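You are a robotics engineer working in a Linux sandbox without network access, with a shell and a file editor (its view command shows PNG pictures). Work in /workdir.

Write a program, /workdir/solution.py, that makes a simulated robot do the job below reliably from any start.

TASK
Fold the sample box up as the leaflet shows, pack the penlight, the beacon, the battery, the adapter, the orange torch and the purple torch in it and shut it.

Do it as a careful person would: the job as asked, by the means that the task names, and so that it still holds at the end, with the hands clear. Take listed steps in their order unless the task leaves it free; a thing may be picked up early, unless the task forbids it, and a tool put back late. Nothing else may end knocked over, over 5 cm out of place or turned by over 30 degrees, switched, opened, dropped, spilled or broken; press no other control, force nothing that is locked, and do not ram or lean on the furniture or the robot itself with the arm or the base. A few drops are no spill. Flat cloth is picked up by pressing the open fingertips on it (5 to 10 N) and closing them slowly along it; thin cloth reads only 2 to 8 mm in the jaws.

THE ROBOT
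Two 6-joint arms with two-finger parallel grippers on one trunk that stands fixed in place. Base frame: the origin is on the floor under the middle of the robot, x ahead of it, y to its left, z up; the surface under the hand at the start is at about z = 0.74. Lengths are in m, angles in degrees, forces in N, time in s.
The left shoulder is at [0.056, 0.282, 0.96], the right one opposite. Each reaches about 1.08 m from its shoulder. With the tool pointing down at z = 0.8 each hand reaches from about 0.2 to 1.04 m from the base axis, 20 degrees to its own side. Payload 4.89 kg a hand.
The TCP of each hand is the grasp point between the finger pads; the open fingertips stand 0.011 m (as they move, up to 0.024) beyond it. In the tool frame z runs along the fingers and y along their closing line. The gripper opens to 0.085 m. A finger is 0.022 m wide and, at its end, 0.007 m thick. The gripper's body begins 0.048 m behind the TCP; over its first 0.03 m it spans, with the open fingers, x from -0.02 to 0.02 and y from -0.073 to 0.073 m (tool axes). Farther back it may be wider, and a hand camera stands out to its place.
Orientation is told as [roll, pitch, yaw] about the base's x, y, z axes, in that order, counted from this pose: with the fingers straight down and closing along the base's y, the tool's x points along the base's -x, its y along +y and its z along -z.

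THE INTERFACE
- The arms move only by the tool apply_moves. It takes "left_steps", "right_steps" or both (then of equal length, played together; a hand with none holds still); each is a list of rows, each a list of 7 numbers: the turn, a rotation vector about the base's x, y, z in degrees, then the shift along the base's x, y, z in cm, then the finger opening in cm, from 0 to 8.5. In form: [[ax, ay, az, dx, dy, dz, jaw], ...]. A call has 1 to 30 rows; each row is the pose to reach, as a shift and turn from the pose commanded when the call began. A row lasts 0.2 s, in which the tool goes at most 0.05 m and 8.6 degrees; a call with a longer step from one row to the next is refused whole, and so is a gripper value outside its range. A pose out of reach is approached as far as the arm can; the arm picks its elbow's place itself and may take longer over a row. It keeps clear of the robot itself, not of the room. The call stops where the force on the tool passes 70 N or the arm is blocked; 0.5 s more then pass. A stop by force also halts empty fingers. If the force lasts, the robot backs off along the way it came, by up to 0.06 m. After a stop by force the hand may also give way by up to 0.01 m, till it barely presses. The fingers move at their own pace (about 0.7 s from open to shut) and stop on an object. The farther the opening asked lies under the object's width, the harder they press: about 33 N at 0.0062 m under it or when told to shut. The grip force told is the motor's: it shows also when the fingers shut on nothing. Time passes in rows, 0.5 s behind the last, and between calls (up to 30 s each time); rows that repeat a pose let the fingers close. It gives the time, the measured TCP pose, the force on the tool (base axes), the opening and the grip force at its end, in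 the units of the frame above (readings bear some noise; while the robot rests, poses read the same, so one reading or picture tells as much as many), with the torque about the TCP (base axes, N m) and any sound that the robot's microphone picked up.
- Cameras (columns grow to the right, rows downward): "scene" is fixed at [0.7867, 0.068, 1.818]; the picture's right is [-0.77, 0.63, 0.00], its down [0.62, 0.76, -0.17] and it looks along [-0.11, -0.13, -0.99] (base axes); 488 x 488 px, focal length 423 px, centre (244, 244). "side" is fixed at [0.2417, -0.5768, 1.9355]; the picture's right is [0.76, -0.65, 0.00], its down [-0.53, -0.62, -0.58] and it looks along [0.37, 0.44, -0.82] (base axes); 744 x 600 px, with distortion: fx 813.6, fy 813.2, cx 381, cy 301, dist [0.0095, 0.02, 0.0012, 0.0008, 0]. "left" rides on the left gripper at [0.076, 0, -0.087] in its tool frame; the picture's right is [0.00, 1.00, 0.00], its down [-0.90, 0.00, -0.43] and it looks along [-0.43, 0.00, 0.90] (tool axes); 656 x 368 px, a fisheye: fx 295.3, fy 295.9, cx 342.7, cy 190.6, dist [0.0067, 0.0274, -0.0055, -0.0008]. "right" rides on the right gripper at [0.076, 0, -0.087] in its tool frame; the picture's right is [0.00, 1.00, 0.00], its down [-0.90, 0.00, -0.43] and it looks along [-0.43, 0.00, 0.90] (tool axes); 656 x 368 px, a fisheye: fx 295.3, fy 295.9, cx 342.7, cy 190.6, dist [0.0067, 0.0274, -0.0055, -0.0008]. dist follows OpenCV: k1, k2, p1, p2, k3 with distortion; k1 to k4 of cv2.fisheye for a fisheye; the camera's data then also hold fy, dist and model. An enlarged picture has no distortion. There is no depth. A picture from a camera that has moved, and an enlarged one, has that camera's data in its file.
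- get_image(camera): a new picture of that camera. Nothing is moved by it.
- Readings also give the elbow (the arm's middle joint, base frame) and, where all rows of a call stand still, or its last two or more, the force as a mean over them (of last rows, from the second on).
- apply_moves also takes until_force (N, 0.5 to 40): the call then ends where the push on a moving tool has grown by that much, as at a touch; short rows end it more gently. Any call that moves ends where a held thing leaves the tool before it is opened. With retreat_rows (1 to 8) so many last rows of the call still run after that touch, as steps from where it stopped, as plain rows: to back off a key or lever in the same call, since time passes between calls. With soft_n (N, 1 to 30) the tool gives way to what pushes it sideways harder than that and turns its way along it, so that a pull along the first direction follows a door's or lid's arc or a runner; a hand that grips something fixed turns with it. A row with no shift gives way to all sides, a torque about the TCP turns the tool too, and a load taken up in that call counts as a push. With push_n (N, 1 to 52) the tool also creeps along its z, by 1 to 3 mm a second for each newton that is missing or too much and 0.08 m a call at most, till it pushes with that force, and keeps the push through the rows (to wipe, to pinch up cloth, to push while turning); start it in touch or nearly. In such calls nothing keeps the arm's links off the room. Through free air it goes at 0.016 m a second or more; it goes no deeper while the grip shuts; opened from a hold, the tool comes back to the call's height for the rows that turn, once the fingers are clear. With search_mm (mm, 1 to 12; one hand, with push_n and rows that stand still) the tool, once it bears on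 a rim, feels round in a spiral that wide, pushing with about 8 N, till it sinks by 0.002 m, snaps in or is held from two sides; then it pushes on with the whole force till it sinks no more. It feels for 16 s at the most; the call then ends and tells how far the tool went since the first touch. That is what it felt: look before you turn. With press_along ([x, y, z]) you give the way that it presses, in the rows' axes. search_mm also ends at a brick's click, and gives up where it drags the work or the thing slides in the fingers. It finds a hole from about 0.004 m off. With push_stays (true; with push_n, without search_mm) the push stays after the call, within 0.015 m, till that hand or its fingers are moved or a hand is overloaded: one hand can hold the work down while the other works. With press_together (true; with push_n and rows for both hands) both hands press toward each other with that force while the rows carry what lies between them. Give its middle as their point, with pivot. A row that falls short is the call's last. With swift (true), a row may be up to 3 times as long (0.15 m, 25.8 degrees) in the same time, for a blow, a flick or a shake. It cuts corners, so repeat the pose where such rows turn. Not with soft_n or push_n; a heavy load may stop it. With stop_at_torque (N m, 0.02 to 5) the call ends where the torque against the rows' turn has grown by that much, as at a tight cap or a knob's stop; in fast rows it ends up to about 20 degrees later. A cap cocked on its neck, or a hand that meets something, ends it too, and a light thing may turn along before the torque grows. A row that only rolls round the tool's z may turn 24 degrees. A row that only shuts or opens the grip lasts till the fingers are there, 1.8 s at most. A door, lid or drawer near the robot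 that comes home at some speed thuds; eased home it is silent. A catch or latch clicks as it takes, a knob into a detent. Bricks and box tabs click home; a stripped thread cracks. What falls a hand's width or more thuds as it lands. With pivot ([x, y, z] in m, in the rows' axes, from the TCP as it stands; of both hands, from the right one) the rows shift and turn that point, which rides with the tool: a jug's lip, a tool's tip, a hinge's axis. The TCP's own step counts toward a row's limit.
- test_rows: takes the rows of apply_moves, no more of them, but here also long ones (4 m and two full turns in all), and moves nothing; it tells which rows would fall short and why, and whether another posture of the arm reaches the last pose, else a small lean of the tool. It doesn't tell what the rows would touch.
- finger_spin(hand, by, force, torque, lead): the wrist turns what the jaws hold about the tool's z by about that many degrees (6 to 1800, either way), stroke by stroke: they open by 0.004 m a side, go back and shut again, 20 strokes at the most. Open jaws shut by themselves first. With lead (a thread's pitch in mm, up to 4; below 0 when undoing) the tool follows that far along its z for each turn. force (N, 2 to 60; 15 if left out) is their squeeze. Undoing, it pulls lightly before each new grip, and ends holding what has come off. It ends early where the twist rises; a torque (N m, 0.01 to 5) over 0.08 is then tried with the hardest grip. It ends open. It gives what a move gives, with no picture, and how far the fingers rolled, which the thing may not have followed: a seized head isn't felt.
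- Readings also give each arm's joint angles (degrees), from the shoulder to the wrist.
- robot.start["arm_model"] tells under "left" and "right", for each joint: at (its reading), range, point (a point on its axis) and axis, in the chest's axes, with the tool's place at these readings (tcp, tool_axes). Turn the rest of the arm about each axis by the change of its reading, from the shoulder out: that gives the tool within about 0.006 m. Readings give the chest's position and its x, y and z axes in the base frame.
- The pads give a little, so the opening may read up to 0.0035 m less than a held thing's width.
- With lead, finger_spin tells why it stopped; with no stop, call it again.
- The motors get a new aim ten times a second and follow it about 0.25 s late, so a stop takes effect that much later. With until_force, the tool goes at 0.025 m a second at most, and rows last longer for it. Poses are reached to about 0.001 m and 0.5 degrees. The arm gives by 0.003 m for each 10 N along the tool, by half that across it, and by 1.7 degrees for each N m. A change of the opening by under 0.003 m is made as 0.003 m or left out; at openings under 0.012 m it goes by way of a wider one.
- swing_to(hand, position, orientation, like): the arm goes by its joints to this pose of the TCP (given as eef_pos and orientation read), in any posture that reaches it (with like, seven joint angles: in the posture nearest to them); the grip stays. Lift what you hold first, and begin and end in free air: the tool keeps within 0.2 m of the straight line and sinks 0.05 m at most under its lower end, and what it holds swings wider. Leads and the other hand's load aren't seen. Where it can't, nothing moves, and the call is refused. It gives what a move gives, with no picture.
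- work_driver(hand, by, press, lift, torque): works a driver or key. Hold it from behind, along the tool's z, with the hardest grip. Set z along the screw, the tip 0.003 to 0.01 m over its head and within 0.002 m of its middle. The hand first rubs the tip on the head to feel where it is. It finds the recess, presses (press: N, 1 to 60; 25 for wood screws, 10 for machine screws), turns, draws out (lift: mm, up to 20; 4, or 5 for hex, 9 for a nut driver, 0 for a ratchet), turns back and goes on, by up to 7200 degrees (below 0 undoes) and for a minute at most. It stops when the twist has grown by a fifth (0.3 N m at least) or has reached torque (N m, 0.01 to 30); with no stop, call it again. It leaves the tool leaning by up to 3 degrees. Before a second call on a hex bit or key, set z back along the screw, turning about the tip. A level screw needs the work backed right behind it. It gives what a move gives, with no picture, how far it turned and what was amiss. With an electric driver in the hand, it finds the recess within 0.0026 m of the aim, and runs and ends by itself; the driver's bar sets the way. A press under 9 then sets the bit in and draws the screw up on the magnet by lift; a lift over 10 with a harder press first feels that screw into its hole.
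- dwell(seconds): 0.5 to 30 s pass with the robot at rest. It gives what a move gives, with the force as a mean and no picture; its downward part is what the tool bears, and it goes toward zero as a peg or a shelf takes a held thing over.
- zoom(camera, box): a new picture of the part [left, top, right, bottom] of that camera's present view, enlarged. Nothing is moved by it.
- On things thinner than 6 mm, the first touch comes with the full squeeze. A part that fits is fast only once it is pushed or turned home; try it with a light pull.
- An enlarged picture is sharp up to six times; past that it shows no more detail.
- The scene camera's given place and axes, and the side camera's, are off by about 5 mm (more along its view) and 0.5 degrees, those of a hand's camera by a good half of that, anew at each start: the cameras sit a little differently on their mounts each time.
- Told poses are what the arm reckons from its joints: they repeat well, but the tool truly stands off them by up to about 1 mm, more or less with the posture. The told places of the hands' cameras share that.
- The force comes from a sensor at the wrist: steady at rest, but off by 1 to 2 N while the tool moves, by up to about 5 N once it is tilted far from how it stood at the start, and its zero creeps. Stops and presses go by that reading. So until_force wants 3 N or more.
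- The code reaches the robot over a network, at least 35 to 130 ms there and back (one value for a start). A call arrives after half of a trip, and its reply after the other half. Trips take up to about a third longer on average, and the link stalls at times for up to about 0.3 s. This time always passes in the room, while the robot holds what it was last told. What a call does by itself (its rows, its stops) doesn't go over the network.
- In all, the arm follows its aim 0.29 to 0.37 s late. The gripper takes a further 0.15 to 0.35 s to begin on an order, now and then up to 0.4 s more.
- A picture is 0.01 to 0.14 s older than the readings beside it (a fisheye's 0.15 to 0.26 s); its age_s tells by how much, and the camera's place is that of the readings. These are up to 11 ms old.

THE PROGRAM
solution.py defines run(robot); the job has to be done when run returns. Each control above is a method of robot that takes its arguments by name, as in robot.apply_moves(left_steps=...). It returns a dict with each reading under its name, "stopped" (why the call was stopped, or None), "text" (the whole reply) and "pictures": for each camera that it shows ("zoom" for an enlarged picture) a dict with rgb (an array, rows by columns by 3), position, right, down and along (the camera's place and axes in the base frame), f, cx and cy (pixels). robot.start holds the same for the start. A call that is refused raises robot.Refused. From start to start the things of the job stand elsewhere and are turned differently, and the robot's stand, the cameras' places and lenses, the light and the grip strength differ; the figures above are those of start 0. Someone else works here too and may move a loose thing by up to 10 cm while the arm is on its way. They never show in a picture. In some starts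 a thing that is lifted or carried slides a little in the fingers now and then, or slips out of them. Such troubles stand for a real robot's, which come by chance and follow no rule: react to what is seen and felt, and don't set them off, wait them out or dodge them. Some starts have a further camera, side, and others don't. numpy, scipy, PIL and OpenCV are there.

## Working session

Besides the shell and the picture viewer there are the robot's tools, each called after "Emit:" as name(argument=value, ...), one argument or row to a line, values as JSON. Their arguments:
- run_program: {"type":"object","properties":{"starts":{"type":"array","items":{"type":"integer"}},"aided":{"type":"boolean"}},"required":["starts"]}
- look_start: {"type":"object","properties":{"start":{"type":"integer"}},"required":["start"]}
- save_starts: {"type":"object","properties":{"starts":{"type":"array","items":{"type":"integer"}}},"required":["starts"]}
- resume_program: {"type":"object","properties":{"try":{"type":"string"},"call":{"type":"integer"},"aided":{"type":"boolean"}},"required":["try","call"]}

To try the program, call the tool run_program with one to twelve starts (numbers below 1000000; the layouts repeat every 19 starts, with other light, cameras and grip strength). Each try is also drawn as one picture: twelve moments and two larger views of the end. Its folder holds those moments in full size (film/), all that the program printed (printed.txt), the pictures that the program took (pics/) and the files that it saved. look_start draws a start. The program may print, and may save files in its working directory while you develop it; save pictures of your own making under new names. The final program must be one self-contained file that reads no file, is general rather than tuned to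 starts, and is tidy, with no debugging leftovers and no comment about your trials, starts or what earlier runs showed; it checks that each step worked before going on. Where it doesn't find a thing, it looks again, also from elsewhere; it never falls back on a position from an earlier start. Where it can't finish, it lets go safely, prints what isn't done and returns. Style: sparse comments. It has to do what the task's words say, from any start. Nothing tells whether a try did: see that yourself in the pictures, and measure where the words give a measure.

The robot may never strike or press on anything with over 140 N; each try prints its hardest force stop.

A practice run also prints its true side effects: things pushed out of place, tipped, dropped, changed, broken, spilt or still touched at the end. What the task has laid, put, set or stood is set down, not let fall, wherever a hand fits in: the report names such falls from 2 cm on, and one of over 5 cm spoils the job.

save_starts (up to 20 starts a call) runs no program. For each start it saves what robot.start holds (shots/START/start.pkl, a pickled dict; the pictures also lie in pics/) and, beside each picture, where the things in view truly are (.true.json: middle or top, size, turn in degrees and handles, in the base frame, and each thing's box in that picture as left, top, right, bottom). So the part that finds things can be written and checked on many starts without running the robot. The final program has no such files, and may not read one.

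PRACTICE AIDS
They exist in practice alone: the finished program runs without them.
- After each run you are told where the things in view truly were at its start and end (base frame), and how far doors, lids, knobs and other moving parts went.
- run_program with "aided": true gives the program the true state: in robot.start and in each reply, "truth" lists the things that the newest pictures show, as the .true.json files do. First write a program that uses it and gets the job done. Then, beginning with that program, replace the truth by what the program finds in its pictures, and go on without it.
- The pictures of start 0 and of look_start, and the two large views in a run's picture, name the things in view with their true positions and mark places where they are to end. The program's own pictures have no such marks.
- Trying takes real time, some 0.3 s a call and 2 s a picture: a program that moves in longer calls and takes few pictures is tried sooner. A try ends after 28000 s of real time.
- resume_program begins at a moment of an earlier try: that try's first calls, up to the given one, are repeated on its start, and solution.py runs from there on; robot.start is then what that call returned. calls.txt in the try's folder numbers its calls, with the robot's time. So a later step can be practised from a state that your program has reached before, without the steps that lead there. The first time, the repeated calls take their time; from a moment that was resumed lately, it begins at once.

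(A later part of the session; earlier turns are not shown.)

```bash
cd /workdir/dev; cat lib.py prim.py
```

```text
import numpy as np, cv2, json
from scipy.spatial.transform import Rotation as Rot
np.set_printoptions(precision=1, suppress=True, linewidth=200)
R0 = np.diag([-1., 1., -1.])
def rx(a): return Rot.from_euler('x', a, degrees=True).as_matrix()
def ry(a): return Rot.from_euler('y', a, degrees=True).as_matrix()
def rz(a): return Rot.from_euler('z', a, degrees=True).as_matrix()
def V(*a): return np.array(a, float)
HANDS = ('left', 'right')

class Count:
    def __init__(s, r, o): s._r = r; s._o = o
    def __getattr__(s, n):
        f = getattr(s._r, n)
        if n in ('start', 'Refused'): return f
        def g(**k):
            s._o.calls += 1
            return f(**k)
        return g

class Bot:
    def __init__(s, robot):
        s.calls = 0; s.r = Count(robot, s); s.last = robot.start; s.cmd = {}; s.jaw = {}; s.n = 0; s.T = {}
        for h in HANDS:
            s.sync(h); s.jaw[h] = min(8.5, s.last[h + '_opening'] * 100)
            if s.jaw[h] < 0.15: s.jaw[h] = 0
        s.note(robot.start)
    def note(s, r):
        s.fresh = set()
        for t in r.get('truth') or []:
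            n = t['name'].replace('sample box ', ''); s.T[n] = t; s.fresh.add(n)
    def pose(s, h):
        return np.array(s.last[h + '_eef_pos']), Rot.from_euler('xyz', s.last[h + '_orientation'], degrees=True).as_matrix() @ R0
    def force(s, h): return np.array(s.last[h + '_contact_force'])
    def sync(s, h): s.cmd[h] = s.pose(h)
    def angles(s):
        return ' '.join(f"{n}={s.T[n]['now']:.0f}" for n in sorted(s.fresh) if 'now' in s.T[n]) + (f" box={s.T['sample box']['centre']} {s.T['sample box']['yaw']} t{s.T['sample box']['tilt']}" if 'sample box' in s.fresh else '')
    def send(s, rows, **kw):
        a = {}
        for h, ps in rows.items():
            p0, Q0 = s.cmd[h]
            a[h + '_steps'] = [[*map(float, Rot.from_matrix(Q @ Q0.T).as_rotvec(degrees=True)), *map(float, (p - p0) * 100), float(j)] for p, Q, j in ps]
        s.last = s.r.apply_moves(**a, **kw); s.note(s.last)
        for l in s.last['text'].split('\n'):
            if any(w in l for w in ('sound', 'click', 'short', 'heard')): print('   ', l[:200])
        for h, ps in rows.items():
            s.cmd[h] = ps[-1][:2]; s.jaw[h] = ps[-1][2]
            if s.last['stopped'] or 'push_n' in kw or 'soft_n' in kw: s.sync(h)
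        if s.last['stopped'] and 'as was asked' not in s.last['stopped'] and 'held thing' not in s.last['stopped']: print('  STOP', s.last['stopped'][11:200])
        return s.last
    def rows(s, h, way, step, turn):
        p0, Q0 = s.cmd[h]; j0 = s.jaw[h]; out = []
        for w in way:
            p = p0 if w[0] is None else np.array(w[0]); Q = Q0 if w[1] is None else w[1]; j = j0 if len(w) < 3 or w[2] is None else w[2]
            rv = Rot.from_matrix(Q @ Q0.T).as_rotvec()
            n = max(1, int(np.ceil(max(np.linalg.norm(p - p0) / step, np.degrees(np.linalg.norm(rv)) / turn) - 1e-6)))
            out += [(p0 + (p - p0) * k / n, Rot.from_rotvec(rv * k / n).as_matrix() @ Q0, j) for k in range(1, n + 1)]
            p0, Q0, j0 = p, Q, j
        return out
    def go(s, step=0.04, turn=8, hold=0, left=None, right=None, **kw):
        rows = {h: s.rows(h, w, step, turn) for h, w in (('left', left), ('right', right)) if w}
        n = max(map(len, rows.values())) + hold
        for h in rows: rows[h] += [rows[h][-1]] * (n - len(rows[h]))
        for i in range(0, n, 30):
            r = s.send({h: rows[h][i:i + 30] for h in rows}, **kw)
            if r['stopped']: break
        if r['stopped'] and 'held thing' in r['stopped'] and not kw:
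            return s.go(step, turn, hold, *[w and [rows[h][-1]] for h, w in (('left', left), ('right', right))])
        return r
    def save(s, name, pic):
        cv2.imwrite(name + '.png', pic['rgb'][:, :, ::-1])
        json.dump({k: (v.tolist() if hasattr(v, 'tolist') else v) for k, v in pic.items() if k != 'rgb'}, open(name + '.json', 'w'))
    def snap(s, tag, cam='side', at=None, rad=0.2):
        if at is None:
            r = s.r.get_image(camera=cam); pic = r['pictures'][cam]
        else:
            c = s.cams[cam]; q = np.array(at) - c['position']; z = q @ c['along']
            u = c['cx'] + c['f'] * (q @ c['right']) / z; v = c['cy'] + c['f'] * (q @ c['down']) / z; w = c['f'] * rad / z
            H, W = c['rgb'].shape[:2]; k = W / H
            r = s.r.zoom(camera=cam, box=[int(max(0, u - w * k)), int(max(0, v - w)), int(min(W, u + w * k)), int(min(H, v + w))]); pic = r['pictures']['zoom']
        s.note(r); s.n += 1; s.save(f's{s.n:02d}_{tag}', pic)
        return pic
    def getcams(s):
        s.cams = dict(s.r.start.get('pictures') or {})
        for c in ('side', 'scene'):
            if c not in s.cams:
                r = s.r.get_image(camera=c); s.cams[c] = r['pictures'][c]; s.note(r)

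class Frame:
    def __init__(s, c, yaw):
        s.c = V(c[0], c[1], 0.74); s.R = rz(yaw); s.yaw = yaw
    def p(s, *a): return s.c + s.R @ V(*a)
    def inv(s, p): return s.R.T @ (np.array(p) - s.c)
def tipoff(jaw): return 0.011 + 0.013 * np.sqrt(max(0, 1 - (jaw / 8.5) ** 2))

TIP = 0.0232
def unit(v): return v / np.linalg.norm(v)
def cs(a): return np.cos(np.radians(a)), np.sin(np.radians(a))
UP = V(0, 0, 1)
class Box:
    def __init__(s, c, yaw):
        ey = rz(yaw) @ V(0, 1, 0); ex = rz(yaw) @ V(1, 0, 0)
        s.m = 1 if ey[1] > 0 else -1
        s.M = np.array([ex * s.m, ey, UP]).T; s.c = V(c[0], c[1], 0.74)
        s.A, s.B = ('right', 'left') if s.m > 0 else ('left', 'right')
    def p(s, v): return s.c + s.M @ np.array(v, float)
    def inv(s, p): return s.M.T @ (np.array(p) - s.c)
    def Q(s, yaw=0, ly=0, lx=0): return s.M @ ry(lx) @ rx(-ly) @ rz(yaw) @ R0 @ np.diag([1, s.m, 1])

class Job(Bot):
    def truth(s):
        s.F = Box(s.T['sample box']['centre'], s.T['sample box']['yaw'])
    def rep(s, t, h=None):
        x = ''
        if h: x = f"tip={s.F.inv(s.pose(h)[0] + s.pose(h)[1][:, 2] * TIP) * 1e3} f={s.F.M.T @ s.force(h)} j={s.last[h + '_opening'] * 1e3:.0f}"
        a = s.angles().replace('left ', 'L').replace('right ', 'R').replace(' ear', 'E').replace(' wall', 'W').replace('lid wing', 'wing').replace('W top', ' top')
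        print(f"[{s.calls}] {t}", x, ' '.join(w for w in a.split(' box=')[0].split() if not any(k in w for k in s.hide)), s.last.get('sound', '') or '')
    hide = ()
    def mv(s, h, way, **kw): return s.go(**{h: way}, **kw)
    def tip(s, v, Q, jaw=0, loc=None):
        return (s.F.p(v) - Q @ (V(0, 0, tipoff(jaw) - 0.0008) if loc is None else loc), Q, jaw)
    def rise(s, h, z=0.12):
        p = s.pose(h)[0]; s.sync(h)
        s.mv(h, [(V(p[0], p[1], max(p[2] + 0.02, 0.74 + z)), None)], step=0.02); s.sync(h)
    def hold(s, h, x, y, force=45, jaw=6.0, lean=28):
        sg = 1 if h == s.F.B else -1
        Q = s.F.Q(-90 * sg, ly=lean * sg)
        s.mv(h, [s.tip((x, y, 0.09), Q, jaw), s.tip((x, y, 0.02), Q, jaw)])
        s.mv(h, [s.tip((x, y, -0.004), Q, jaw)], step=0.005, until_force=4)
        s.mv(h, [(None, None)], hold=4, push_n=force, push_stays=True, press_along=[0, 0, -1])
    def park(s, h, y=0.25):
        sg = 1 if h == s.F.B else -1
        s.mv(h, [s.tip((0, y * sg, 0.16), s.F.Q(0), s.jaw[h])])
    def peel(s, h, hinge, out, L, end, force=20, yaw=0, first=None):
        F = s.F; hinge = V(*hinge, 0.0015); out = V(*out, 0); Q = F.Q(yaw)
        loc = V(-0.011 * np.sign((F.M @ out) @ Q[:, 0]), 0, TIP)
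        at = lambda r, z: (F.p(hinge + out * r + UP * (z - 0.0015)) - Q @ loc, Q, 0)
        s.mv(h, [at(L + 0.003, 0.08), at(L + 0.003, 0.012)])
        s.mv(h, [at(L + 0.003, -0.003)], step=0.002, until_force=3)
        s.mv(h, [(None, None)], hold=5, push_n=force, press_along=list(F.M @ -out))
        def polar():
            p, Qn = s.pose(h); e = F.inv(p + Qn @ loc) - hinge
            return np.hypot(e @ out, e[2]), np.degrees(np.arctan2(e[2], e @ out))
        ray = lambda a: out * cs(a)[0] + UP * cs(a)[1]
        r, a = polar(); r0 = r
        while a < end - 3:
            b = min(end, a + (10 if a < 15 else 25)); p0 = s.cmd[h][0]
            n = int(np.ceil(np.radians(b - a) * r / 0.003))
            s.mv(h, [(p0 + F.M @ (ray(t) - ray(a)) * r, None) for t in np.linspace(a, b, n + 1)[1:]], hold=1, push_n=force, press_along=list(F.M @ -ray((a + b) / 2)))
            r, a = polar()
            if r < r0 * 0.8: print('SLIP'); return False
        return True
    def side(s, sx):
        F = s.F; A = F.A
        s.peel(A, (sx * 0.0865, -0.03), (sx, 0), 0.049, 110)
        p = s.pose(A)[0]; s.sync(A); Q = F.Q(0)
        s.mv(A, [s.tip((sx * 0.062, -0.03, 0.0355), Q)], step=0.003, hold=1); s.rep('over', A)
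        s.mv(A, [s.tip((sx * 0.075, -0.03, 0.05), Q), s.tip((sx * 0.085, -0.03, 0.075), Q)], step=0.006); s.sync(A); s.rep('free', A)
    def ear(s, h, sx, sy, end=150, side=72):
        F = s.F; Q = F.Q(0)
        up = V(sx * cs(side)[0], 0, cs(side)[1]); inn = V(-sx * cs(side)[1], 0, cs(side)[0]); fw = V(0, sy, 0)
        def at(a, gap=0.0):
            d = fw * cs(a)[0] + inn * cs(a)[1]; n = fw * cs(a)[1] - inn * cs(a)[0]
            e = V(sx * 0.0865, sy * 0.088, 0.0015) + up * 0.024 + d * 0.038
            n2 = unit(V(n[0], n[1], 0))
            return s.tip(e + n2 * (0.0015 + gap + 0.011 * abs(n2[0]) + 0.008 * abs(n2[1])), Q)
        p0 = at(0, 0.016)
        s.mv(h, [(p0[0] + UP * 0.07, Q, 0), p0])
        s.mv(h, [at(a) for a in np.linspace(0, end, 16)], step=0.01, hold=1); s.rep('ear', h)
        s.mv(h, [at(a) for a in np.linspace(end, 65, 8)], step=0.015)
        s.mv(h, [(s.cmd[h][0] + UP * 0.06, None)]); s.rep('free', h)
    def chain(s, al, be, d):
        ray = lambda a: V(0, -cs(a)[0], cs(a)[1])
        a = al + be
        return V(0, -0.0916, 0.0015) + 0.049 * ray(al) + 0.007 * ray(al + min(be, 90)) + d * ray(a) + 0.0015 * V(0, -cs(a)[1], -cs(a)[0])
    def front_up(s):
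        F = s.F; A = F.A
        s.hold(F.B, 0, 0.04, force=35, jaw=4, lean=25)
        s.peel(A, (0, -0.0916), (0, -1), 0.101, 50, force=8, yaw=90)
        p = s.pose(A)[0]; s.sync(A); Q = F.Q(90)
        s.mv(A, [(p + F.M @ V(0, -0.03, 0.01), None)], step=0.006); s.sync(A); s.rep('free', A)
        s.mv(A, [s.tip((0, -0.21, 0.06), Q), s.tip((0, -0.21, 0.008), Q)])
        s.snap('a', 'side', F.p((0, -0.1, 0.04)), 0.12)
        for y, z in ((-0.19, 0.018), (-0.17, 0.045), (-0.145, 0.065), (-0.12, 0.075), (-0.10, 0.08), (-0.085, 0.08)):
            s.mv(A, [s.tip((0, y - 0.011, z), Q)], step=0.006); s.rep('raise', A)
        s.snap('b', 'side', F.p((0, -0.1, 0.04)), 0.12)
        s.mv(A, [s.tip((0, -0.13, 0.075), Q), s.tip((0, -0.17, 0.07), Q)], step=0.01); s.rep('free', A)
    def roll(s):
        F = s.F; A = F.A; jaw = 4.0
        def at(y, z, lean, jaw=jaw):
            Q = F.Q(0, ly=-lean)
            return (F.p((0, y, z)) - Q @ V(0, s.F.m * jaw / 200, tipoff(jaw) - 0.0008), Q, jaw)
        s.mv(A, [at(-0.17, 0.07, 15)])
        for y, z, lean in ((-0.13, 0.072, 15), (-0.10, 0.078, 15), (-0.08, 0.078, 15), (-0.068, 0.07, 15), (-0.06, 0.06, 10), (-0.056, 0.05, 5), (-0.056, 0.04, 0), (-0.056, 0.03, 0), (-0.056, 0.022, 0)):
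            s.mv(A, [at(y, z, lean)], step=0.005); s.rep('roll', A)
            if z in (0.07, 0.04): s.snap('c', 'side', F.p((0, -0.08, 0.04)), 0.12)
        for jw in (3.2, 2.4, 1.6, 1.0, 0.4):
            s.mv(A, [at(-0.0935 + max(jw, 1.0) / 100, 0.02, 0, jw)], hold=3); s.rep('pinch', A)
        s.snap('d', 'side', F.p((0, -0.08, 0.04)), 0.12)
        s.mv(A, [(None, None, 3.0)], hold=3); s.rep('open', A)
        s.mv(A, [(s.cmd[A][0] + UP * 0.07, None)]); s.rep('up', A)
        s.snap('e', 'side', F.p((0, -0.04, 0.04)), 0.14)
    def wait(s, t):
        s.last = s.r.dwell(seconds=t); s.note(s.last)
    def side2(s, sx, y=-0.03, top=138):
        F = s.F; A = F.A; Q = F.Q(0)
        def at(a, r=0.040):
            c, n = cs(a); e = V(r * c + 0.0015 * n, 0, r * n - 0.0015 * c)
            if a < 90: e[0] = 0.049 * c + 0.0015 * n; e[2] = 0.033
            e[2] = min(e[2], 0.033)
            if a >= 90: e[0] = (e[2] + 0.0015 * c) * c / n + 0.0015 * n
            return s.tip((sx * (0.0865 + e[0] + 0.011), y, 0.0015 + e[2]), Q)
        s.peel(A, (sx * 0.0865, y), (sx, 0), 0.049, 58, force=17)
        s.mv(A, [at(a) for a in (65, 72, 80, 90)], step=0.006, hold=1); s.rep('90', A)
        s.sync(A)
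        s.mv(A, [at(a) for a in (100, 110, 120, 130, 140, top)], step=0.006, hold=1); s.rep('over', A)
        s.wait(10); s.rep('over', A)
        s.mv(A, [at(a) for a in (140, 130, 120, 105, 90, 75)], step=0.012)
        s.mv(A, [(s.cmd[A][0] + UP * 0.04, None)]); s.sync(A); s.rep('free', A)
    def ear2(s, h, sx, sy, end=135, side=80, wait=8, start=-25):
        F = s.F; Q = F.Q(0)
        up = V(sx * cs(side)[0], 0, cs(side)[1]); inn = V(-sx * cs(side)[1], 0, cs(side)[0]); fw = V(0, sy, 0)
        def at(a, gap=0.0):
            d = fw * cs(a)[0] + inn * cs(a)[1]; n = fw * cs(a)[1] - inn * cs(a)[0]
            e = V(sx * 0.0865, sy * 0.088, 0.0015) + up * 0.02 + d * 0.038
            n2 = unit(V(n[0], n[1], 0))
            return s.tip(e + n2 * (0.0015 + gap + 0.011 * abs(n2[0]) + 0.008 * abs(n2[1])), Q)
        p0 = at(start, 0.012)
        s.mv(h, [(p0[0] + UP * 0.05, Q, 0), p0])
        s.mv(h, [at(a) for a in np.linspace(start, end, 14)], step=0.012, hold=1); s.rep('ear', h)
        s.wait(wait)
        s.mv(h, [at(a) for a in np.linspace(end, 70, 6)], step=0.015)
        s.mv(h, [(s.cmd[h][0] + UP * 0.05, None)]); s.rep('free', h)
    def fold(s, h, hinge, out, L, top, yaw=0, wait=10, force=17):
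        F = s.F; Q = F.Q(yaw); o = V(*out, 0); H = V(*hinge, 0.0015); zc = L * 0.68
        def at(a):
            c, n = cs(a); z = min(zc, L * 0.8 * n - 0.0015 * c) if a > 90 else zc
            r = L * c + 0.0015 * n if a < 90 else (z + 0.0015 * c) * c / n + 0.0015 * n
            return s.tip(H + o * (r + 0.011) + UP * z, Q)
        if not s.peel(h, hinge, out, L, 58, force=force, yaw=yaw): return
        s.mv(h, [at(a) for a in (65, 72, 80, 90)], step=0.006, hold=1); s.rep('90', h)
        s.sync(h)
        s.mv(h, [at(a) for a in list(range(100, top, 10)) + [top]], step=0.006, hold=1)
        if wait: s.wait(wait)
        s.rep('over', h)
        s.mv(h, [at(a) for a in range(top - 10, min(75, int(top * 0.5)), -15)], step=0.012)
        s.mv(h, [(s.cmd[h][0] + UP * 0.04, None)]); s.sync(h); s.rep('free', h)
    def clamp(s):
        F = s.F; A = F.A; Q = F.Q(0)
        s.mv(A, [s.tip((0, -0.088, 0.10), Q, 3.0), s.tip((0, -0.088, 0.02), Q, 3.0)])
        s.mv(A, [(None, None, 0)], hold=4); s.rep('clamp', A)
    def lift(s, top=60, flap=95):
        F = s.F; B = F.B
        def at(a, jaw):
            c, n = cs(a); t = V(0, c, n); up = V(0, -n, c); lean = a * 0.75
            e = V(0, 0.0916, 0.0015) + 0.222 * t + 0.014 * V(0, -cs(lean)[1], cs(lean)[0])
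            return s.tip(e, F.Q(0, ly=-lean), jaw)
        p = at(0, 4.5)
        s.mv(B, [(p[0] + UP * 0.06, p[1], 4.5), p]); s.mv(B, [at(0, 0)], hold=4); s.rep('grip', B)
        s.mv(B, [at(a, 0) for a in range(5, top + 1, 5)], step=0.02, hold=1); s.rep('lift', B)
        s.mv(B, [at(a, 0) for a in range(top - 5, top // 2 - 1, -5)], step=0.02, hold=1); s.rep('down', B)
        s.mv(B, [(None, None, 5.0)], hold=4); p, Q = s.cmd[B]
        s.mv(B, [(p - Q[:, 2] * 0.05, Q)]); s.rep('free', B)
    def lidpose(s, th, d=0.148, lean=None):
        F = s.F
        if lean is None: lean = np.interp(th, (100, 160), (35, 0))
        ax = V(0, cs(lean)[1], cs(lean)[0]); e = V(0, cs(lean)[0], -cs(lean)[1])
        ray = lambda a: V(0, *cs(a)); n = V(0, cs(th)[1], -cs(th)[0])
        H = V(0, 0.0916, 0.0015) + 0.049 * ray(min(th, 90))
        if th < 90 - lean: c = H + 0.173 * ray(th) - (0.173 - d) * ax + 0.0125 * e
        else: c = H + d * ray(th) + n * (0.0015 + 0.011 * abs(e @ n))
        return s.tip(c, F.Q(-90, ly=lean))
    def lift2(s, top=60):
        F = s.F; B = F.B
        def at(a, jaw):
            e = V(0, 0.0916, 0.0015) + 0.222 * V(0, *cs(a)) + 0.019 * V(0, *cs(a + 62))
            return s.tip(e, F.Q(0, ly=20 - 0.9 * a), jaw)
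        p = at(0, 3.6)
        s.mv(B, [(p[0] - p[1][:, 2] * 0.06, p[1], 3.6), p]); s.mv(B, [at(0, 0)], hold=4); s.rep('grip', B)
        s.mv(B, [at(a, 0) for a in range(5, top + 1, 5)], step=0.02, hold=1); s.rep('lift', B)
        s.mv(B, [at(a, 0) for a in range(top - 5, top // 2 - 1, -5)], step=0.02, hold=1); s.rep('down', B)
        s.mv(B, [(None, None, 5.0)], hold=4); p, Q = s.cmd[B]
        s.mv(B, [(p - Q[:, 2] * 0.05, Q)]); s.rep('free', B)
    def truth(s):
        c = V(*s.T['sample box']['centre']); yaw = s.T['sample box']['yaw']
        for n in ('lid', 'lid flap'):
            if n in s.fresh and 'sample box' in s.fresh:
                d = V(*s.T[n]['centre']) - c
                if np.hypot(*d[:2]) > 0.15: yaw = np.degrees(np.arctan2(d[1], d[0])) - 90
        s.F = Box(c, yaw)
    def relook(s):
        s.snap('look', 'side', s.F.p((0, 0.1, 0.0)), 0.3); s.truth(); return s.F
    def fold2(s, h, hinge, out, L, top, slide=(0, 0), yaw=0, wait=10, force=21):
        F = s.F; Q = F.Q(yaw); o = V(*out, 0); H = V(*hinge, 0.0015); zc = L * 0.68
        loc = V(-0.011 * np.sign((F.M @ o) @ Q[:, 0]), 0, TIP)
        ray = lambda a: o * cs(a)[0] + UP * cs(a)[1]
        put = lambda v: (F.p(v) - Q @ loc, Q, 0)
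        def polar():
            p, Qn = s.pose(h); e = F.inv(p + Qn @ loc) - H
            return np.hypot(e @ o, e[2]), np.degrees(np.arctan2(e[2], e @ o))
        e = H + o * (L + 0.005)
        s.mv(h, [put(e + UP * 0.08), put(e + UP * 0.008)])
        s.mv(h, [put(e - UP * 0.005)], step=0.002, until_force=3)
        s.mv(h, [(None, None)], hold=4, push_n=force, press_along=list(F.M @ -o))
        r, a = polar(); print(f'edge {(r - L) * 1e3:.1f}', end=' ')
        for b in (14, 33, 50):
            p0 = s.cmd[h][0]; n = int(np.ceil(np.radians(b - a) * r / 0.004))
            s.mv(h, [(p0 + F.M @ (ray(t) - ray(a)) * r, None) for t in np.linspace(a, b, n + 1)[1:]], push_n=force, press_along=list(F.M @ -ray((a + b) / 2)))
            r, a = polar(); print(f'{(r - L) * 1e3:.1f}/{a:.0f}', end=' ')
        S = V(*slide, 0)
        s.mv(h, [put(e + o * 0.004 + UP * L * 0.7), put(e + o * 0.002 + S + UP * 0.012), put(e + S + UP * 0.003)], step=0.012); s.sync(h); s.rep('low', h)
        def at(a):
            c, n = cs(a); z = min(zc, L * 0.8 * n - 0.0015 * c) if a > 90 else min(zc, L * n - 0.012)
            r = L * c + 0.0015 * n if a < 90 else (z + 0.0015 * c) * c / n + 0.0015 * n
            return put(H + o * r + UP * z + S)
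        s.mv(h, [at(a) for a in (28, 36, 44, 52, 60, 70, 80, 90)], step=0.008, hold=1); s.rep('90', h)
        s.mv(h, [at(a) for a in list(range(100, top, 10)) + [top]], step=0.008, hold=1)
        if wait: s.wait(wait)
        s.rep('over', h)
        s.mv(h, [at(a) for a in range(top - 10, min(75, int(top * 0.5)), -15)][:-1] + [put(H + o * L * cs(top * 0.45)[0] + UP * zc + V(*slide, 0))], step=0.012)
        s.mv(h, [(s.cmd[h][0] + UP * 0.04, None)]); s.sync(h); s.rep('free', h)
```

```bash
cd /workdir/dev; for f in e7 e8 e10 e12 e13 e15; do echo "## $f"; cat $f.py; done; cat m.py mk.sh tr.py t1.py t2.py
```

```text
## e7
def run(robot):
    j = Job(robot); j.getcams(); j.truth(); F = j.F; A = F.A; s = j
    j.hide = ("back", "lid", "wing")
    s.hold(F.B, 0, 0.05, force=35, jaw=4, lean=25)
    s.peel(A, (0, -0.0916), (0, -1), 0.101, 50, force=8, yaw=90)
    p = s.pose(A)[0]; s.sync(A); Q = F.Q(90)
    s.mv(A, [s.tip((0, -0.207, 0.055), Q), s.tip((0, -0.212, 0.03), Q), s.tip((0, -0.21, 0.006), Q)], step=0.01); s.sync(A); s.rep('free', A)
    s.mv(A, [s.tip((0, y - 0.011, z), Q) for y, z in ((-0.19, 0.014), (-0.17, 0.042), (-0.145, 0.062), (-0.12, 0.072), (-0.10, 0.074), (-0.08, 0.074))], step=0.008); s.rep('raise', A)
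    s.sync(A)
    for u, z in ((12, 70), (18, 63), (25, 55), (32, 47), (38, 38), (39, 30), (36, 23), (31, 19), (25, 17), (20, 17), (17, 17)):
        s.mv(A, [s.tip((0, -0.0916 + u / 1e3, z / 1e3), Q)], step=0.004); s.rep('roll', A)
        if z in (55, 30): s.snap('c', 'side', F.p((0, -0.07, 0.04)), 0.12)
        if np.linalg.norm(s.force(A)) > 35: break
    s.mv(A, [s.tip((0, -0.05, max(0.02, z / 1e3 + 0.01)), Q), s.tip((0, -0.03, 0.08), Q)], step=0.006); s.rep('off', A)
    s.snap('d', 'side', F.p((0, -0.07, 0.04)), 0.12)
## e8
def run(robot):
    j = Job(robot); j.getcams(); j.truth(); F = j.F; A = F.A; s = j
    j.hide = ("back", "lid", "wing", "E", "side"); Q = F.Q(90, ly=9)
    s.mv(F.B, [(None, None)], hold=4, push_n=45, push_stays=True, press_along=[0, 0, -1])
    s.mv(A, [s.tip((0, -0.055, 0.021), F.Q(90))], step=0.004); s.sync(A)
    s.mv(A, [s.tip((0, -0.049, 0.012), Q), s.tip((0, -0.049, 0.0065), Q)], step=0.004); s.sync(A); s.rep('low', A)
    for u in (31, 25, 20, 17, 15, 13, 11):
        r = s.mv(A, [s.tip((0, -0.0916 + u / 1e3, 0.0065), Q)], step=0.002); s.rep(('roll', u, s.T['sample box']['centre'][1]), A)
        if np.linalg.norm(s.force(A)) > 35: break
    s.mv(A, [s.tip((0, -0.06, 0.01), Q), s.tip((0, -0.06, 0.07), Q)], step=0.01); s.rep('off', A); Q = F.Q(90)
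    s.mv(A, [s.tip((0, -0.088, 0.07), Q), s.tip((0, -0.088, 0.06), Q)]); s.sync(A)
    for z in range(53, 42, -3):
        r = s.mv(A, [s.tip((0, -0.088, z / 1e3), Q)], step=0.002, hold=1); s.rep(('press', z), A)
    s.mv(A, [s.tip((0, -0.088, 0.09), Q), s.tip((0, -0.15, 0.12), Q)]); s.rep('off', A)
    s.snap('d', 'side', F.p((0, -0.07, 0.03)), 0.10)
## e10
def run(robot):
    j = Job(robot); j.getcams(); j.truth(); F = j.F; A, B = F.A, F.B; s = j
    j.hide = ("E", "side", "front", "inner", "top")
    s.rise(A); s.truth(); F = s.F
    s.hold(A, 0, -0.03, force=20, jaw=4, lean=25); j.hide = ('side', 'front', 'inner', 'top'); s.park(B, 0.15)
    for sx in (-1, 1): s.ear2(B, sx, 1, end=160, side=90, wait=10, start=70)
    s.park(B, 0.3); s.lift()
    s.snap('a', 'side', F.p((0, 0.1, 0.08)), 0.22)
    p = s.lidpose(20)
    s.mv(B, [(s.cmd[B][0] + F.M @ V(0, 0.08, 0), None, 0), (p[0] + F.M @ V(0, 0.06, 0.08), p[1], 0), (p[0] + F.M @ V(0, 0.03, -0.01), p[1], 0)]); s.rep('behind', B)
    s.mv(B, [s.lidpose(a) for a in range(20, 61, 5)], step=0.02); s.rep('60', B); s.snap('a', 'side', F.p((0, 0.1, 0.08)), 0.22)
    s.mv(B, [s.lidpose(a) for a in range(65, 106, 5)], step=0.02); s.rep('105', B)
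    s.snap('b', 'side', F.p((0, 0.05, 0.1)), 0.22)
    s.wait(10)
    s.mv(B, [s.lidpose(a) for a in range(100, 44, -5)], step=0.02); s.rep('back', B)
    s.snap('c', 'side', F.p((0, 0.05, 0.1)), 0.22); s.rep('back', B)
## e12
def run(robot):
    j = Job(robot); j.getcams(); j.truth(); F = j.F; A, B = F.A, F.B; s = j
    j.hide = ("side", "front", "inner", "top")
    Q = F.Q(90, ly=-20)
    s.mv(A, [s.tip((0, -0.13, 0.09), Q), s.tip((0, -0.072, 0.075), Q)])
    s.mv(A, [s.tip((0, -0.072, 0.04), Q)], step=0.003, until_force=8); s.rep('A', A)
    s.mv(A, [s.tip((0, -0.072, 0.035), Q)], step=0.003, until_force=25); s.rep('A', A)
    s.wait(30); s.rep('A', A)
    s.rise(B, 0.16); s.park(B, 0.2)
    s.snap('f', 'side', F.p((0, 0.0, 0.06)), 0.16); s.rep('off', B)
    s.sync(A)
    for z in (0.056, 0.065, 0.08, 0.1, 0.13):
        s.mv(A, [s.tip((0, -0.072, z), Q)], step=0.01); s.rep(z, A)
    s.mv(A, [s.tip((0, -0.15, 0.15), Q)], step=0.02)
    s.snap('f', 'side', F.p((0, 0.0, 0.06)), 0.16); s.rep('off', B)
    s.snap('f', 'scene', F.p((0, 0.0, 0.06)), 0.16); s.rep('off', B)
## e13
def run(robot):
    j = Job(robot); j.getcams(); j.truth(); F = j.F; A, B = F.A, F.B; s = j
    j.hide = ("side", "front", "inner", "top", "E")
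    s.rise(A); s.relook()
    s.hold(A, 0, 0.20, force=50, jaw=3)
    s.fold2(B, (0.082, 0.215), (1, 0), 0.040, 160, slide=(0, 0.06))
    s.fold2(B, (-0.082, 0.215), (-1, 0), 0.040, 160, slide=(0, 0.06))
    s.fold2(B, (0, 0.3136), (0, 1), 0.040, 92, yaw=-90, wait=0)
    s.rise(A); s.park(B, 0.3); F = s.relook(); print(F.c, F.M[:, 1] * 100)
    s.hold(A, 0, -0.03, force=20, jaw=4, lean=25)
    s.lift2()
    p = s.lidpose(15)
    s.mv(B, [(s.cmd[B][0] + F.M @ V(0, 0.08, 0), None, 0), (p[0] + F.M @ V(0, 0.085, 0.08), p[1], 0), (p[0] + F.M @ V(0, 0.06, 0.005), p[1], 0)]); s.rep('behind', B)
    s.mv(B, [s.lidpose(a) for a in range(15, 101, 5)], step=0.02); s.rep('100', B)
    s.wait(5)
    s.mv(B, [s.lidpose(a) for a in range(95, 39, -5)], step=0.02); s.rep('back', B)
    s.snap('c', 'side', F.p((0, 0.05, 0.1)), 0.22); s.rep('back', B)
## e15
def run(robot):
    j = Job(robot); j.getcams(); j.truth(); F = j.F; A, B = F.A, F.B; s = j
    j.hide = ("side", "front", "inner", "top", "E")
    s.sync(A); p, Q = s.cmd[A]
    s.mv(A, [(p + F.M @ V(0, 0.0, 0.07), Q, None)], step=0.02); s.sync(A)
    L = 40; Q = F.Q(90, ly=-L)
    def corner(y, z): return s.tip((0, y + 0.011 * cs(L)[0], z + 0.011 * cs(L)[1]), Q)
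    s.mv(A, [corner(-0.088, 0.09), corner(-0.088, 0.062)])
    s.mv(A, [corner(-0.088, 0.045)], step=0.004, until_force=4)
    s.mv(A, [(None, None)], hold=4, push_n=15, push_stays=True, press_along=[0, 0, -1]); s.rep('hold', A)
    lp = lambda th: s.lidpose(th, d=np.interp(th, (100, 140), (0.148, 0.065)), lean=np.interp(th, (100, 160), (35, 12)))
    s.mv(B, [lp(a) for a in range(45, 146, 5)], step=0.02); s.rep('145', B)
    s.snap('a', 'side', F.p((0, -0.03, 0.08)), 0.16)
    s.sync(A); Q = F.Q(90)
    face = lambda y, z: s.tip((0, y - 0.011, z), Q)
    s.mv(A, [corner(-0.095, 0.062), corner(-0.13, 0.07)], step=0.02); s.sync(A); s.rep('left', A)
    s.mv(A, [face(-0.135, 0.075)])
    s.mv(B, [lp(a) for a in (150, 155, 159, 162)], step=0.01); s.rep('162', B)
    s.snap('b', 'side', F.p((0, -0.03, 0.08)), 0.16)
    yh, zh = 0.0916 - 0.173 * cs(72)[1], 0.0505 + 0.173 * cs(72)[0]
    at = lambda b: face(yh - 0.0404 * cs(b)[0] - 0.0015 * cs(b)[1], max(0.056, zh - 0.0404 * cs(b)[1] - 0.012))
    for bs in ((20, 30, 40, 50), (60, 70), (78, 85)):
        s.mv(A, [at(b) for b in bs], step=0.006); s.rep(('sweep', s.T['sample box']['centre'][1], (F.M.T @ s.force(B))[1:]), A)
    s.snap('c', 'side', F.p((0, -0.03, 0.08)), 0.16)
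    for th in (166, 170, 173):
        s.mv(B, [lp(th)], step=0.002); s.rep((th, s.T['sample box']['centre'][1]), B)
    s.snap('d', 'side', F.p((0, -0.03, 0.08)), 0.16)
    s.mv(A, [face(-0.10, 0.06), face(-0.13, 0.09)], step=0.015); s.rep('left', A)
    s.mv(B, [lp(182)], step=0.002); s.rep('shut', B)
    s.mv(B, [s.tip((0, 0.03, 0.04), F.Q(-90, ly=12))], step=0.002, until_force=8); s.rep('press', B)
    s.wait(5); s.snap('e', 'side', F.p((0, 0.0, 0.06)), 0.16); s.rep('press', B)
    s.rise(B, 0.16); s.park(B, 0.2); s.snap('f', 'side', F.p((0, 0.0, 0.06)), 0.16); s.rep('off', B)
    for k in range(3):
        s.wait(20); s.snap('g', 'side', F.p((0, 0.0, 0.06)), 0.16); print(s.T['lid']['now'], s.T['lid']['centre'])
import sys, glob, cv2, numpy as np, os
# montage: m.py run cols size [patterns]
run = sorted(glob.glob(f'/workdir/runs/{sys.argv[1]}*'))[-1] if sys.argv[1] != 'last' else max(glob.glob('/workdir/runs/*'), key=os.path.getmtime)
cols = int(sys.argv[2]); W = int(sys.argv[3])
fs = [f for p in (sys.argv[4:] or ['s*.png']) for f in sorted(glob.glob(run + '/' + p)) if f.endswith('png')]
ims = []
for f in fs:
    im = cv2.imread(f); im = cv2.resize(im, (W, int(im.shape[0] * W / im.shape[1])), interpolation=cv2.INTER_AREA if W < im.shape[1] else cv2.INTER_CUBIC)
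    cv2.putText(im, os.path.basename(f)[:-4], (4, 16), 0, 0.55, (0, 0, 255), 2); ims.append(im)
rows = []
for i in range(0, len(ims), cols):
    r = ims[i:i + cols]; H = max(x.shape[0] for x in r)
    r = [np.pad(x, ((0, H - x.shape[0]), (0, 0), (0, 0))) for x in r] + [np.zeros((H, W, 3), np.uint8)] * (cols - len(r))
    rows.append(np.hstack(r))
cv2.imwrite('/workdir/tmp/a.png', np.vstack(rows)); print(run, len(ims))
#!/bin/bash
cat /workdir/dev/lib.py /workdir/dev/prim.py /workdir/dev/$1 > /workdir/solution.py
python3 -m py_compile /workdir/solution.py
import json, glob, pickle, numpy as np
def truth(n):
    T = {}
    for f in sorted(glob.glob(f'/workdir/shots/{n}/pics/*.true.json')):
        t = json.load(open(f)); t = t if isinstance(t, list) else t.get('things', t)
        for x in t:
            k = x['name'].replace('sample box ', '')
            if k == 'torch':
                k = 'torch' if 'torch' not in T or T['torch']['centre'] == x['centre'] else 'torch2'
            T[k] = x
    c = np.array(T['sample box']['centre']); yaw = T['sample box']['yaw']
    ys = {'lid flap': .334, 'lid': .227, 'back wall': .116, 'sample box': 0, 'front wall': -.116, 'inner wall': -.17}
    ks = sorted((k for k in ys if k in T), key=ys.get)
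    if ys[ks[-1]] - ys[ks[0]] > .15:
        d = np.array(T[ks[-1]]['centre']) - np.array(T[ks[0]]['centre']); yaw = np.degrees(np.arctan2(d[1], d[0])) - 90
    T['pose'] = (c[0], c[1], yaw)
    return T
def start(n): return pickle.load(open(f'/workdir/shots/{n}/start.pkl', 'rb'))
import sys, time; sys.path.insert(0,'/workdir/dev')
from tr import *
exec(open('/workdir/dev/a_geo.py').read()+open('/workdir/dev/b_vis.py').read())
np.set_printoptions(precision=1,suppress=True,linewidth=200)
res={}
for n in range(19):
    T=truth(n); s=start(n); t0=time.time()
    views=[View(s['pictures'][h],Camera()) for h in HANDS]
    b0=search_box(views,{}); t1=time.time()
    b=fit_box(views,b0,calibrate=True)
    e=lambda b:(b.pose-T['pose']+(0,0,180))%(10,10,360)-(0,0,180) if b else None
    f=lambda b:np.r_[(b.pose[:2]-T['pose'][:2])*1e3,(b.pose[2]-T['pose'][2]+180)%360-180] if b else None
    print(n,f(b0),f(b),*fit_box.info[:3],round(fit_box.info[3],2),[np.r_[v.camera.mount[:3]*1e3,np.degrees(v.camera.mount[3:])] for v in views][0],round(t1-t0,1),round(time.time()-t1,1))
    if b:
      for v,(idx,nor,edge,_) in zip(views,fit_box.info[4]):
        P=b.folded(); px=v.project(P[idx]); r=((edge-px)*nor).sum(1)
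        o=np.cross(b.axes@np.eye(3)[:,2],TANGENT[idx]@b.axes.T); sc=((v.project(P[idx]+o*.001)-px)*nor).sum(1)
        for i,rr,k in zip(idx,r,sc):
            if abs(k)>.55: res.setdefault((OWNER[i],tuple(np.round(TANGENT[i,:2],2))),[]).append((rr/abs(k),*OUTLINE[i,:2]*1e3))
for k,v in res.items():
    if len(v)>30: print(k[0],np.mean(v,0)[1:],len(v),'%.2f'%np.median(np.array(v)[:,0]),end=' | ')
import sys, time; sys.path.insert(0,'/workdir/dev')
from tr import *
exec(''.join(open(f'/workdir/dev/{f}.py').read() for f in ('a_geo','b_vis','c_items')))
np.set_printoptions(precision=0,suppress=True,linewidth=200)
ok={k:[] for k in KINDS}; bad={k:[] for k in KINDS}
for n in range(19):
    T=truth(n); s=start(n); t0=time.time()
    views=[View(s['pictures'][h],Camera()) for h in HANDS]
    b=fit_box(views,search_box(views,{}),calibrate=True)
    for v in views:
        for k,L in sight_items(v).items():
            for g in L:
                ts=[T['torch'],T['torch2']] if 'torch' in k else [T[k]]
                t=min(ts,key=lambda t:np.linalg.norm(g.centre-t['centre'][:2])); d=g.centre-t['centre'][:2]
                da=(np.degrees(np.arctan2(*g.axis[::-1]))-t['yaw']+90)%180-90
                if np.linalg.norm(d)<.03: ok[k].append(f"{n}:{g.size[0]*1e3:.0f}x{g.size[1]*1e3:.0f}/s{g.slant:.1f}/d{np.linalg.norm(d)*1e3:.0f}/a{da:.0f}")
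                elif .5<g.size[0]/KINDS[k].patch[0]<1.7 and .5<g.size[1]/KINDS[k].patch[1]<1.7: bad[k].append(f"{n}:{g.size[0]*1e3:.0f}x{g.size[1]*1e3:.0f}/s{g.slant:.1f}@{g.centre[0]:.2f},{g.centre[1]:.2f}")
print(time.time()-t0)
for k in KINDS: print(k,*ok[k]); print('  BAD',len(bad[k]),*bad[k][:16])
```

```bash
cd /workdir; ls runs; ls runs/036_start1 runs/036_start1/*/ | head -60; tail -5 runs/036_start1/calls.txt | cut -c1-300
```

```text
002_start3
003_start1
004_start1
005_start1
006_start1
007_start1
008_start1
009_start1
010_start1
011_start1
012_start1
013_start1
014_start1
015_start1
016_start1
017_start1
018_start1
019_start1
020_start1
021_start1
022_start1
023_start1
024_start1
025_start1
026_start1
027_start1
028_start1
029_start1
030_start1
031_start1
032_start1
033_start1
034_start1
035_start1
036_start1
runs/036_start1:
calls.txt
film
film.png
pics
printed.txt
s01_a.json
s01_a.png
s02_b.json
s02_b.png
s03_c.json
s03_c.png
s04_d.json
s04_d.png
s05_e.json
s05_e.png
s06_f.json
s06_f.png
s07_g.json
s07_g.png
s08_g.json
s08_g.png
s09_g.json
s09_g.png
solution.py

runs/036_start1/film/:
00_292s.png
01_309s.png
02_331s.png
03_349s.png
04_369s.png
05_390s.png
06_412s.png
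07_431s.png
08_454s.png
09_491s.png
10_533s.png
11_533s.png

runs/036_start1/pics/:
236_zoom.json
236_zoom.png
237_side.json
237_side.png
238_scene.json
238_scene.png
244_zoom.json
244_zoom.png
248_zoom.json
248_zoom.png
252_zoom.json
252_zoom.png
257_zoom.json
257_zoom.png
262_zoom.json
262_zoom.png
265_zoom.json
265_zoom.png
268_zoom.json
220 491.4 s zoom
221 512.0 s dwell
222 512.0 s zoom
223 532.6 s dwell
224 532.7 s zoom
```

View /workdir/runs/036_start1/film.png

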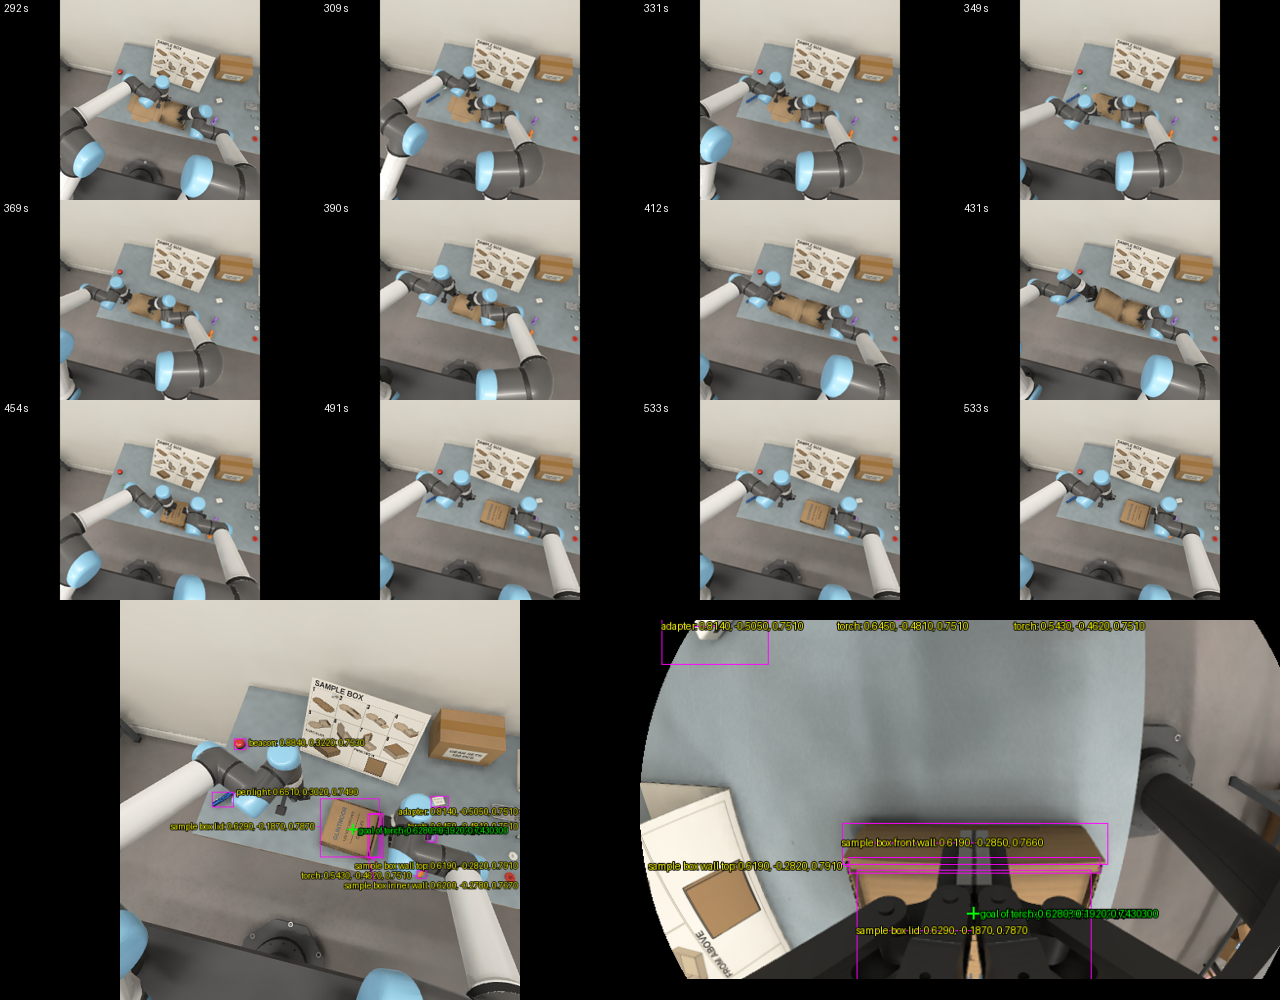

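```bash
cd /workdir; python3 - <<'E'
import cv2,glob,numpy as np
ims=[cv2.resize(cv2.imread(glob.glob(f'shots/{n}/pics/*scene.png')[0]),(380,380)) for n in range(19)]+[np.zeros((380,380,3),np.uint8)]
for n,im in enumerate(ims): cv2.putText(im,str(n),(5,25),0,.9,(0,0,255),2)
cv2.imwrite('tmp/a.png',np.vstack([np.hstack(ims[i:i+5]) for i in range(0,20,5)]))
E
```

```text
(no output)
```

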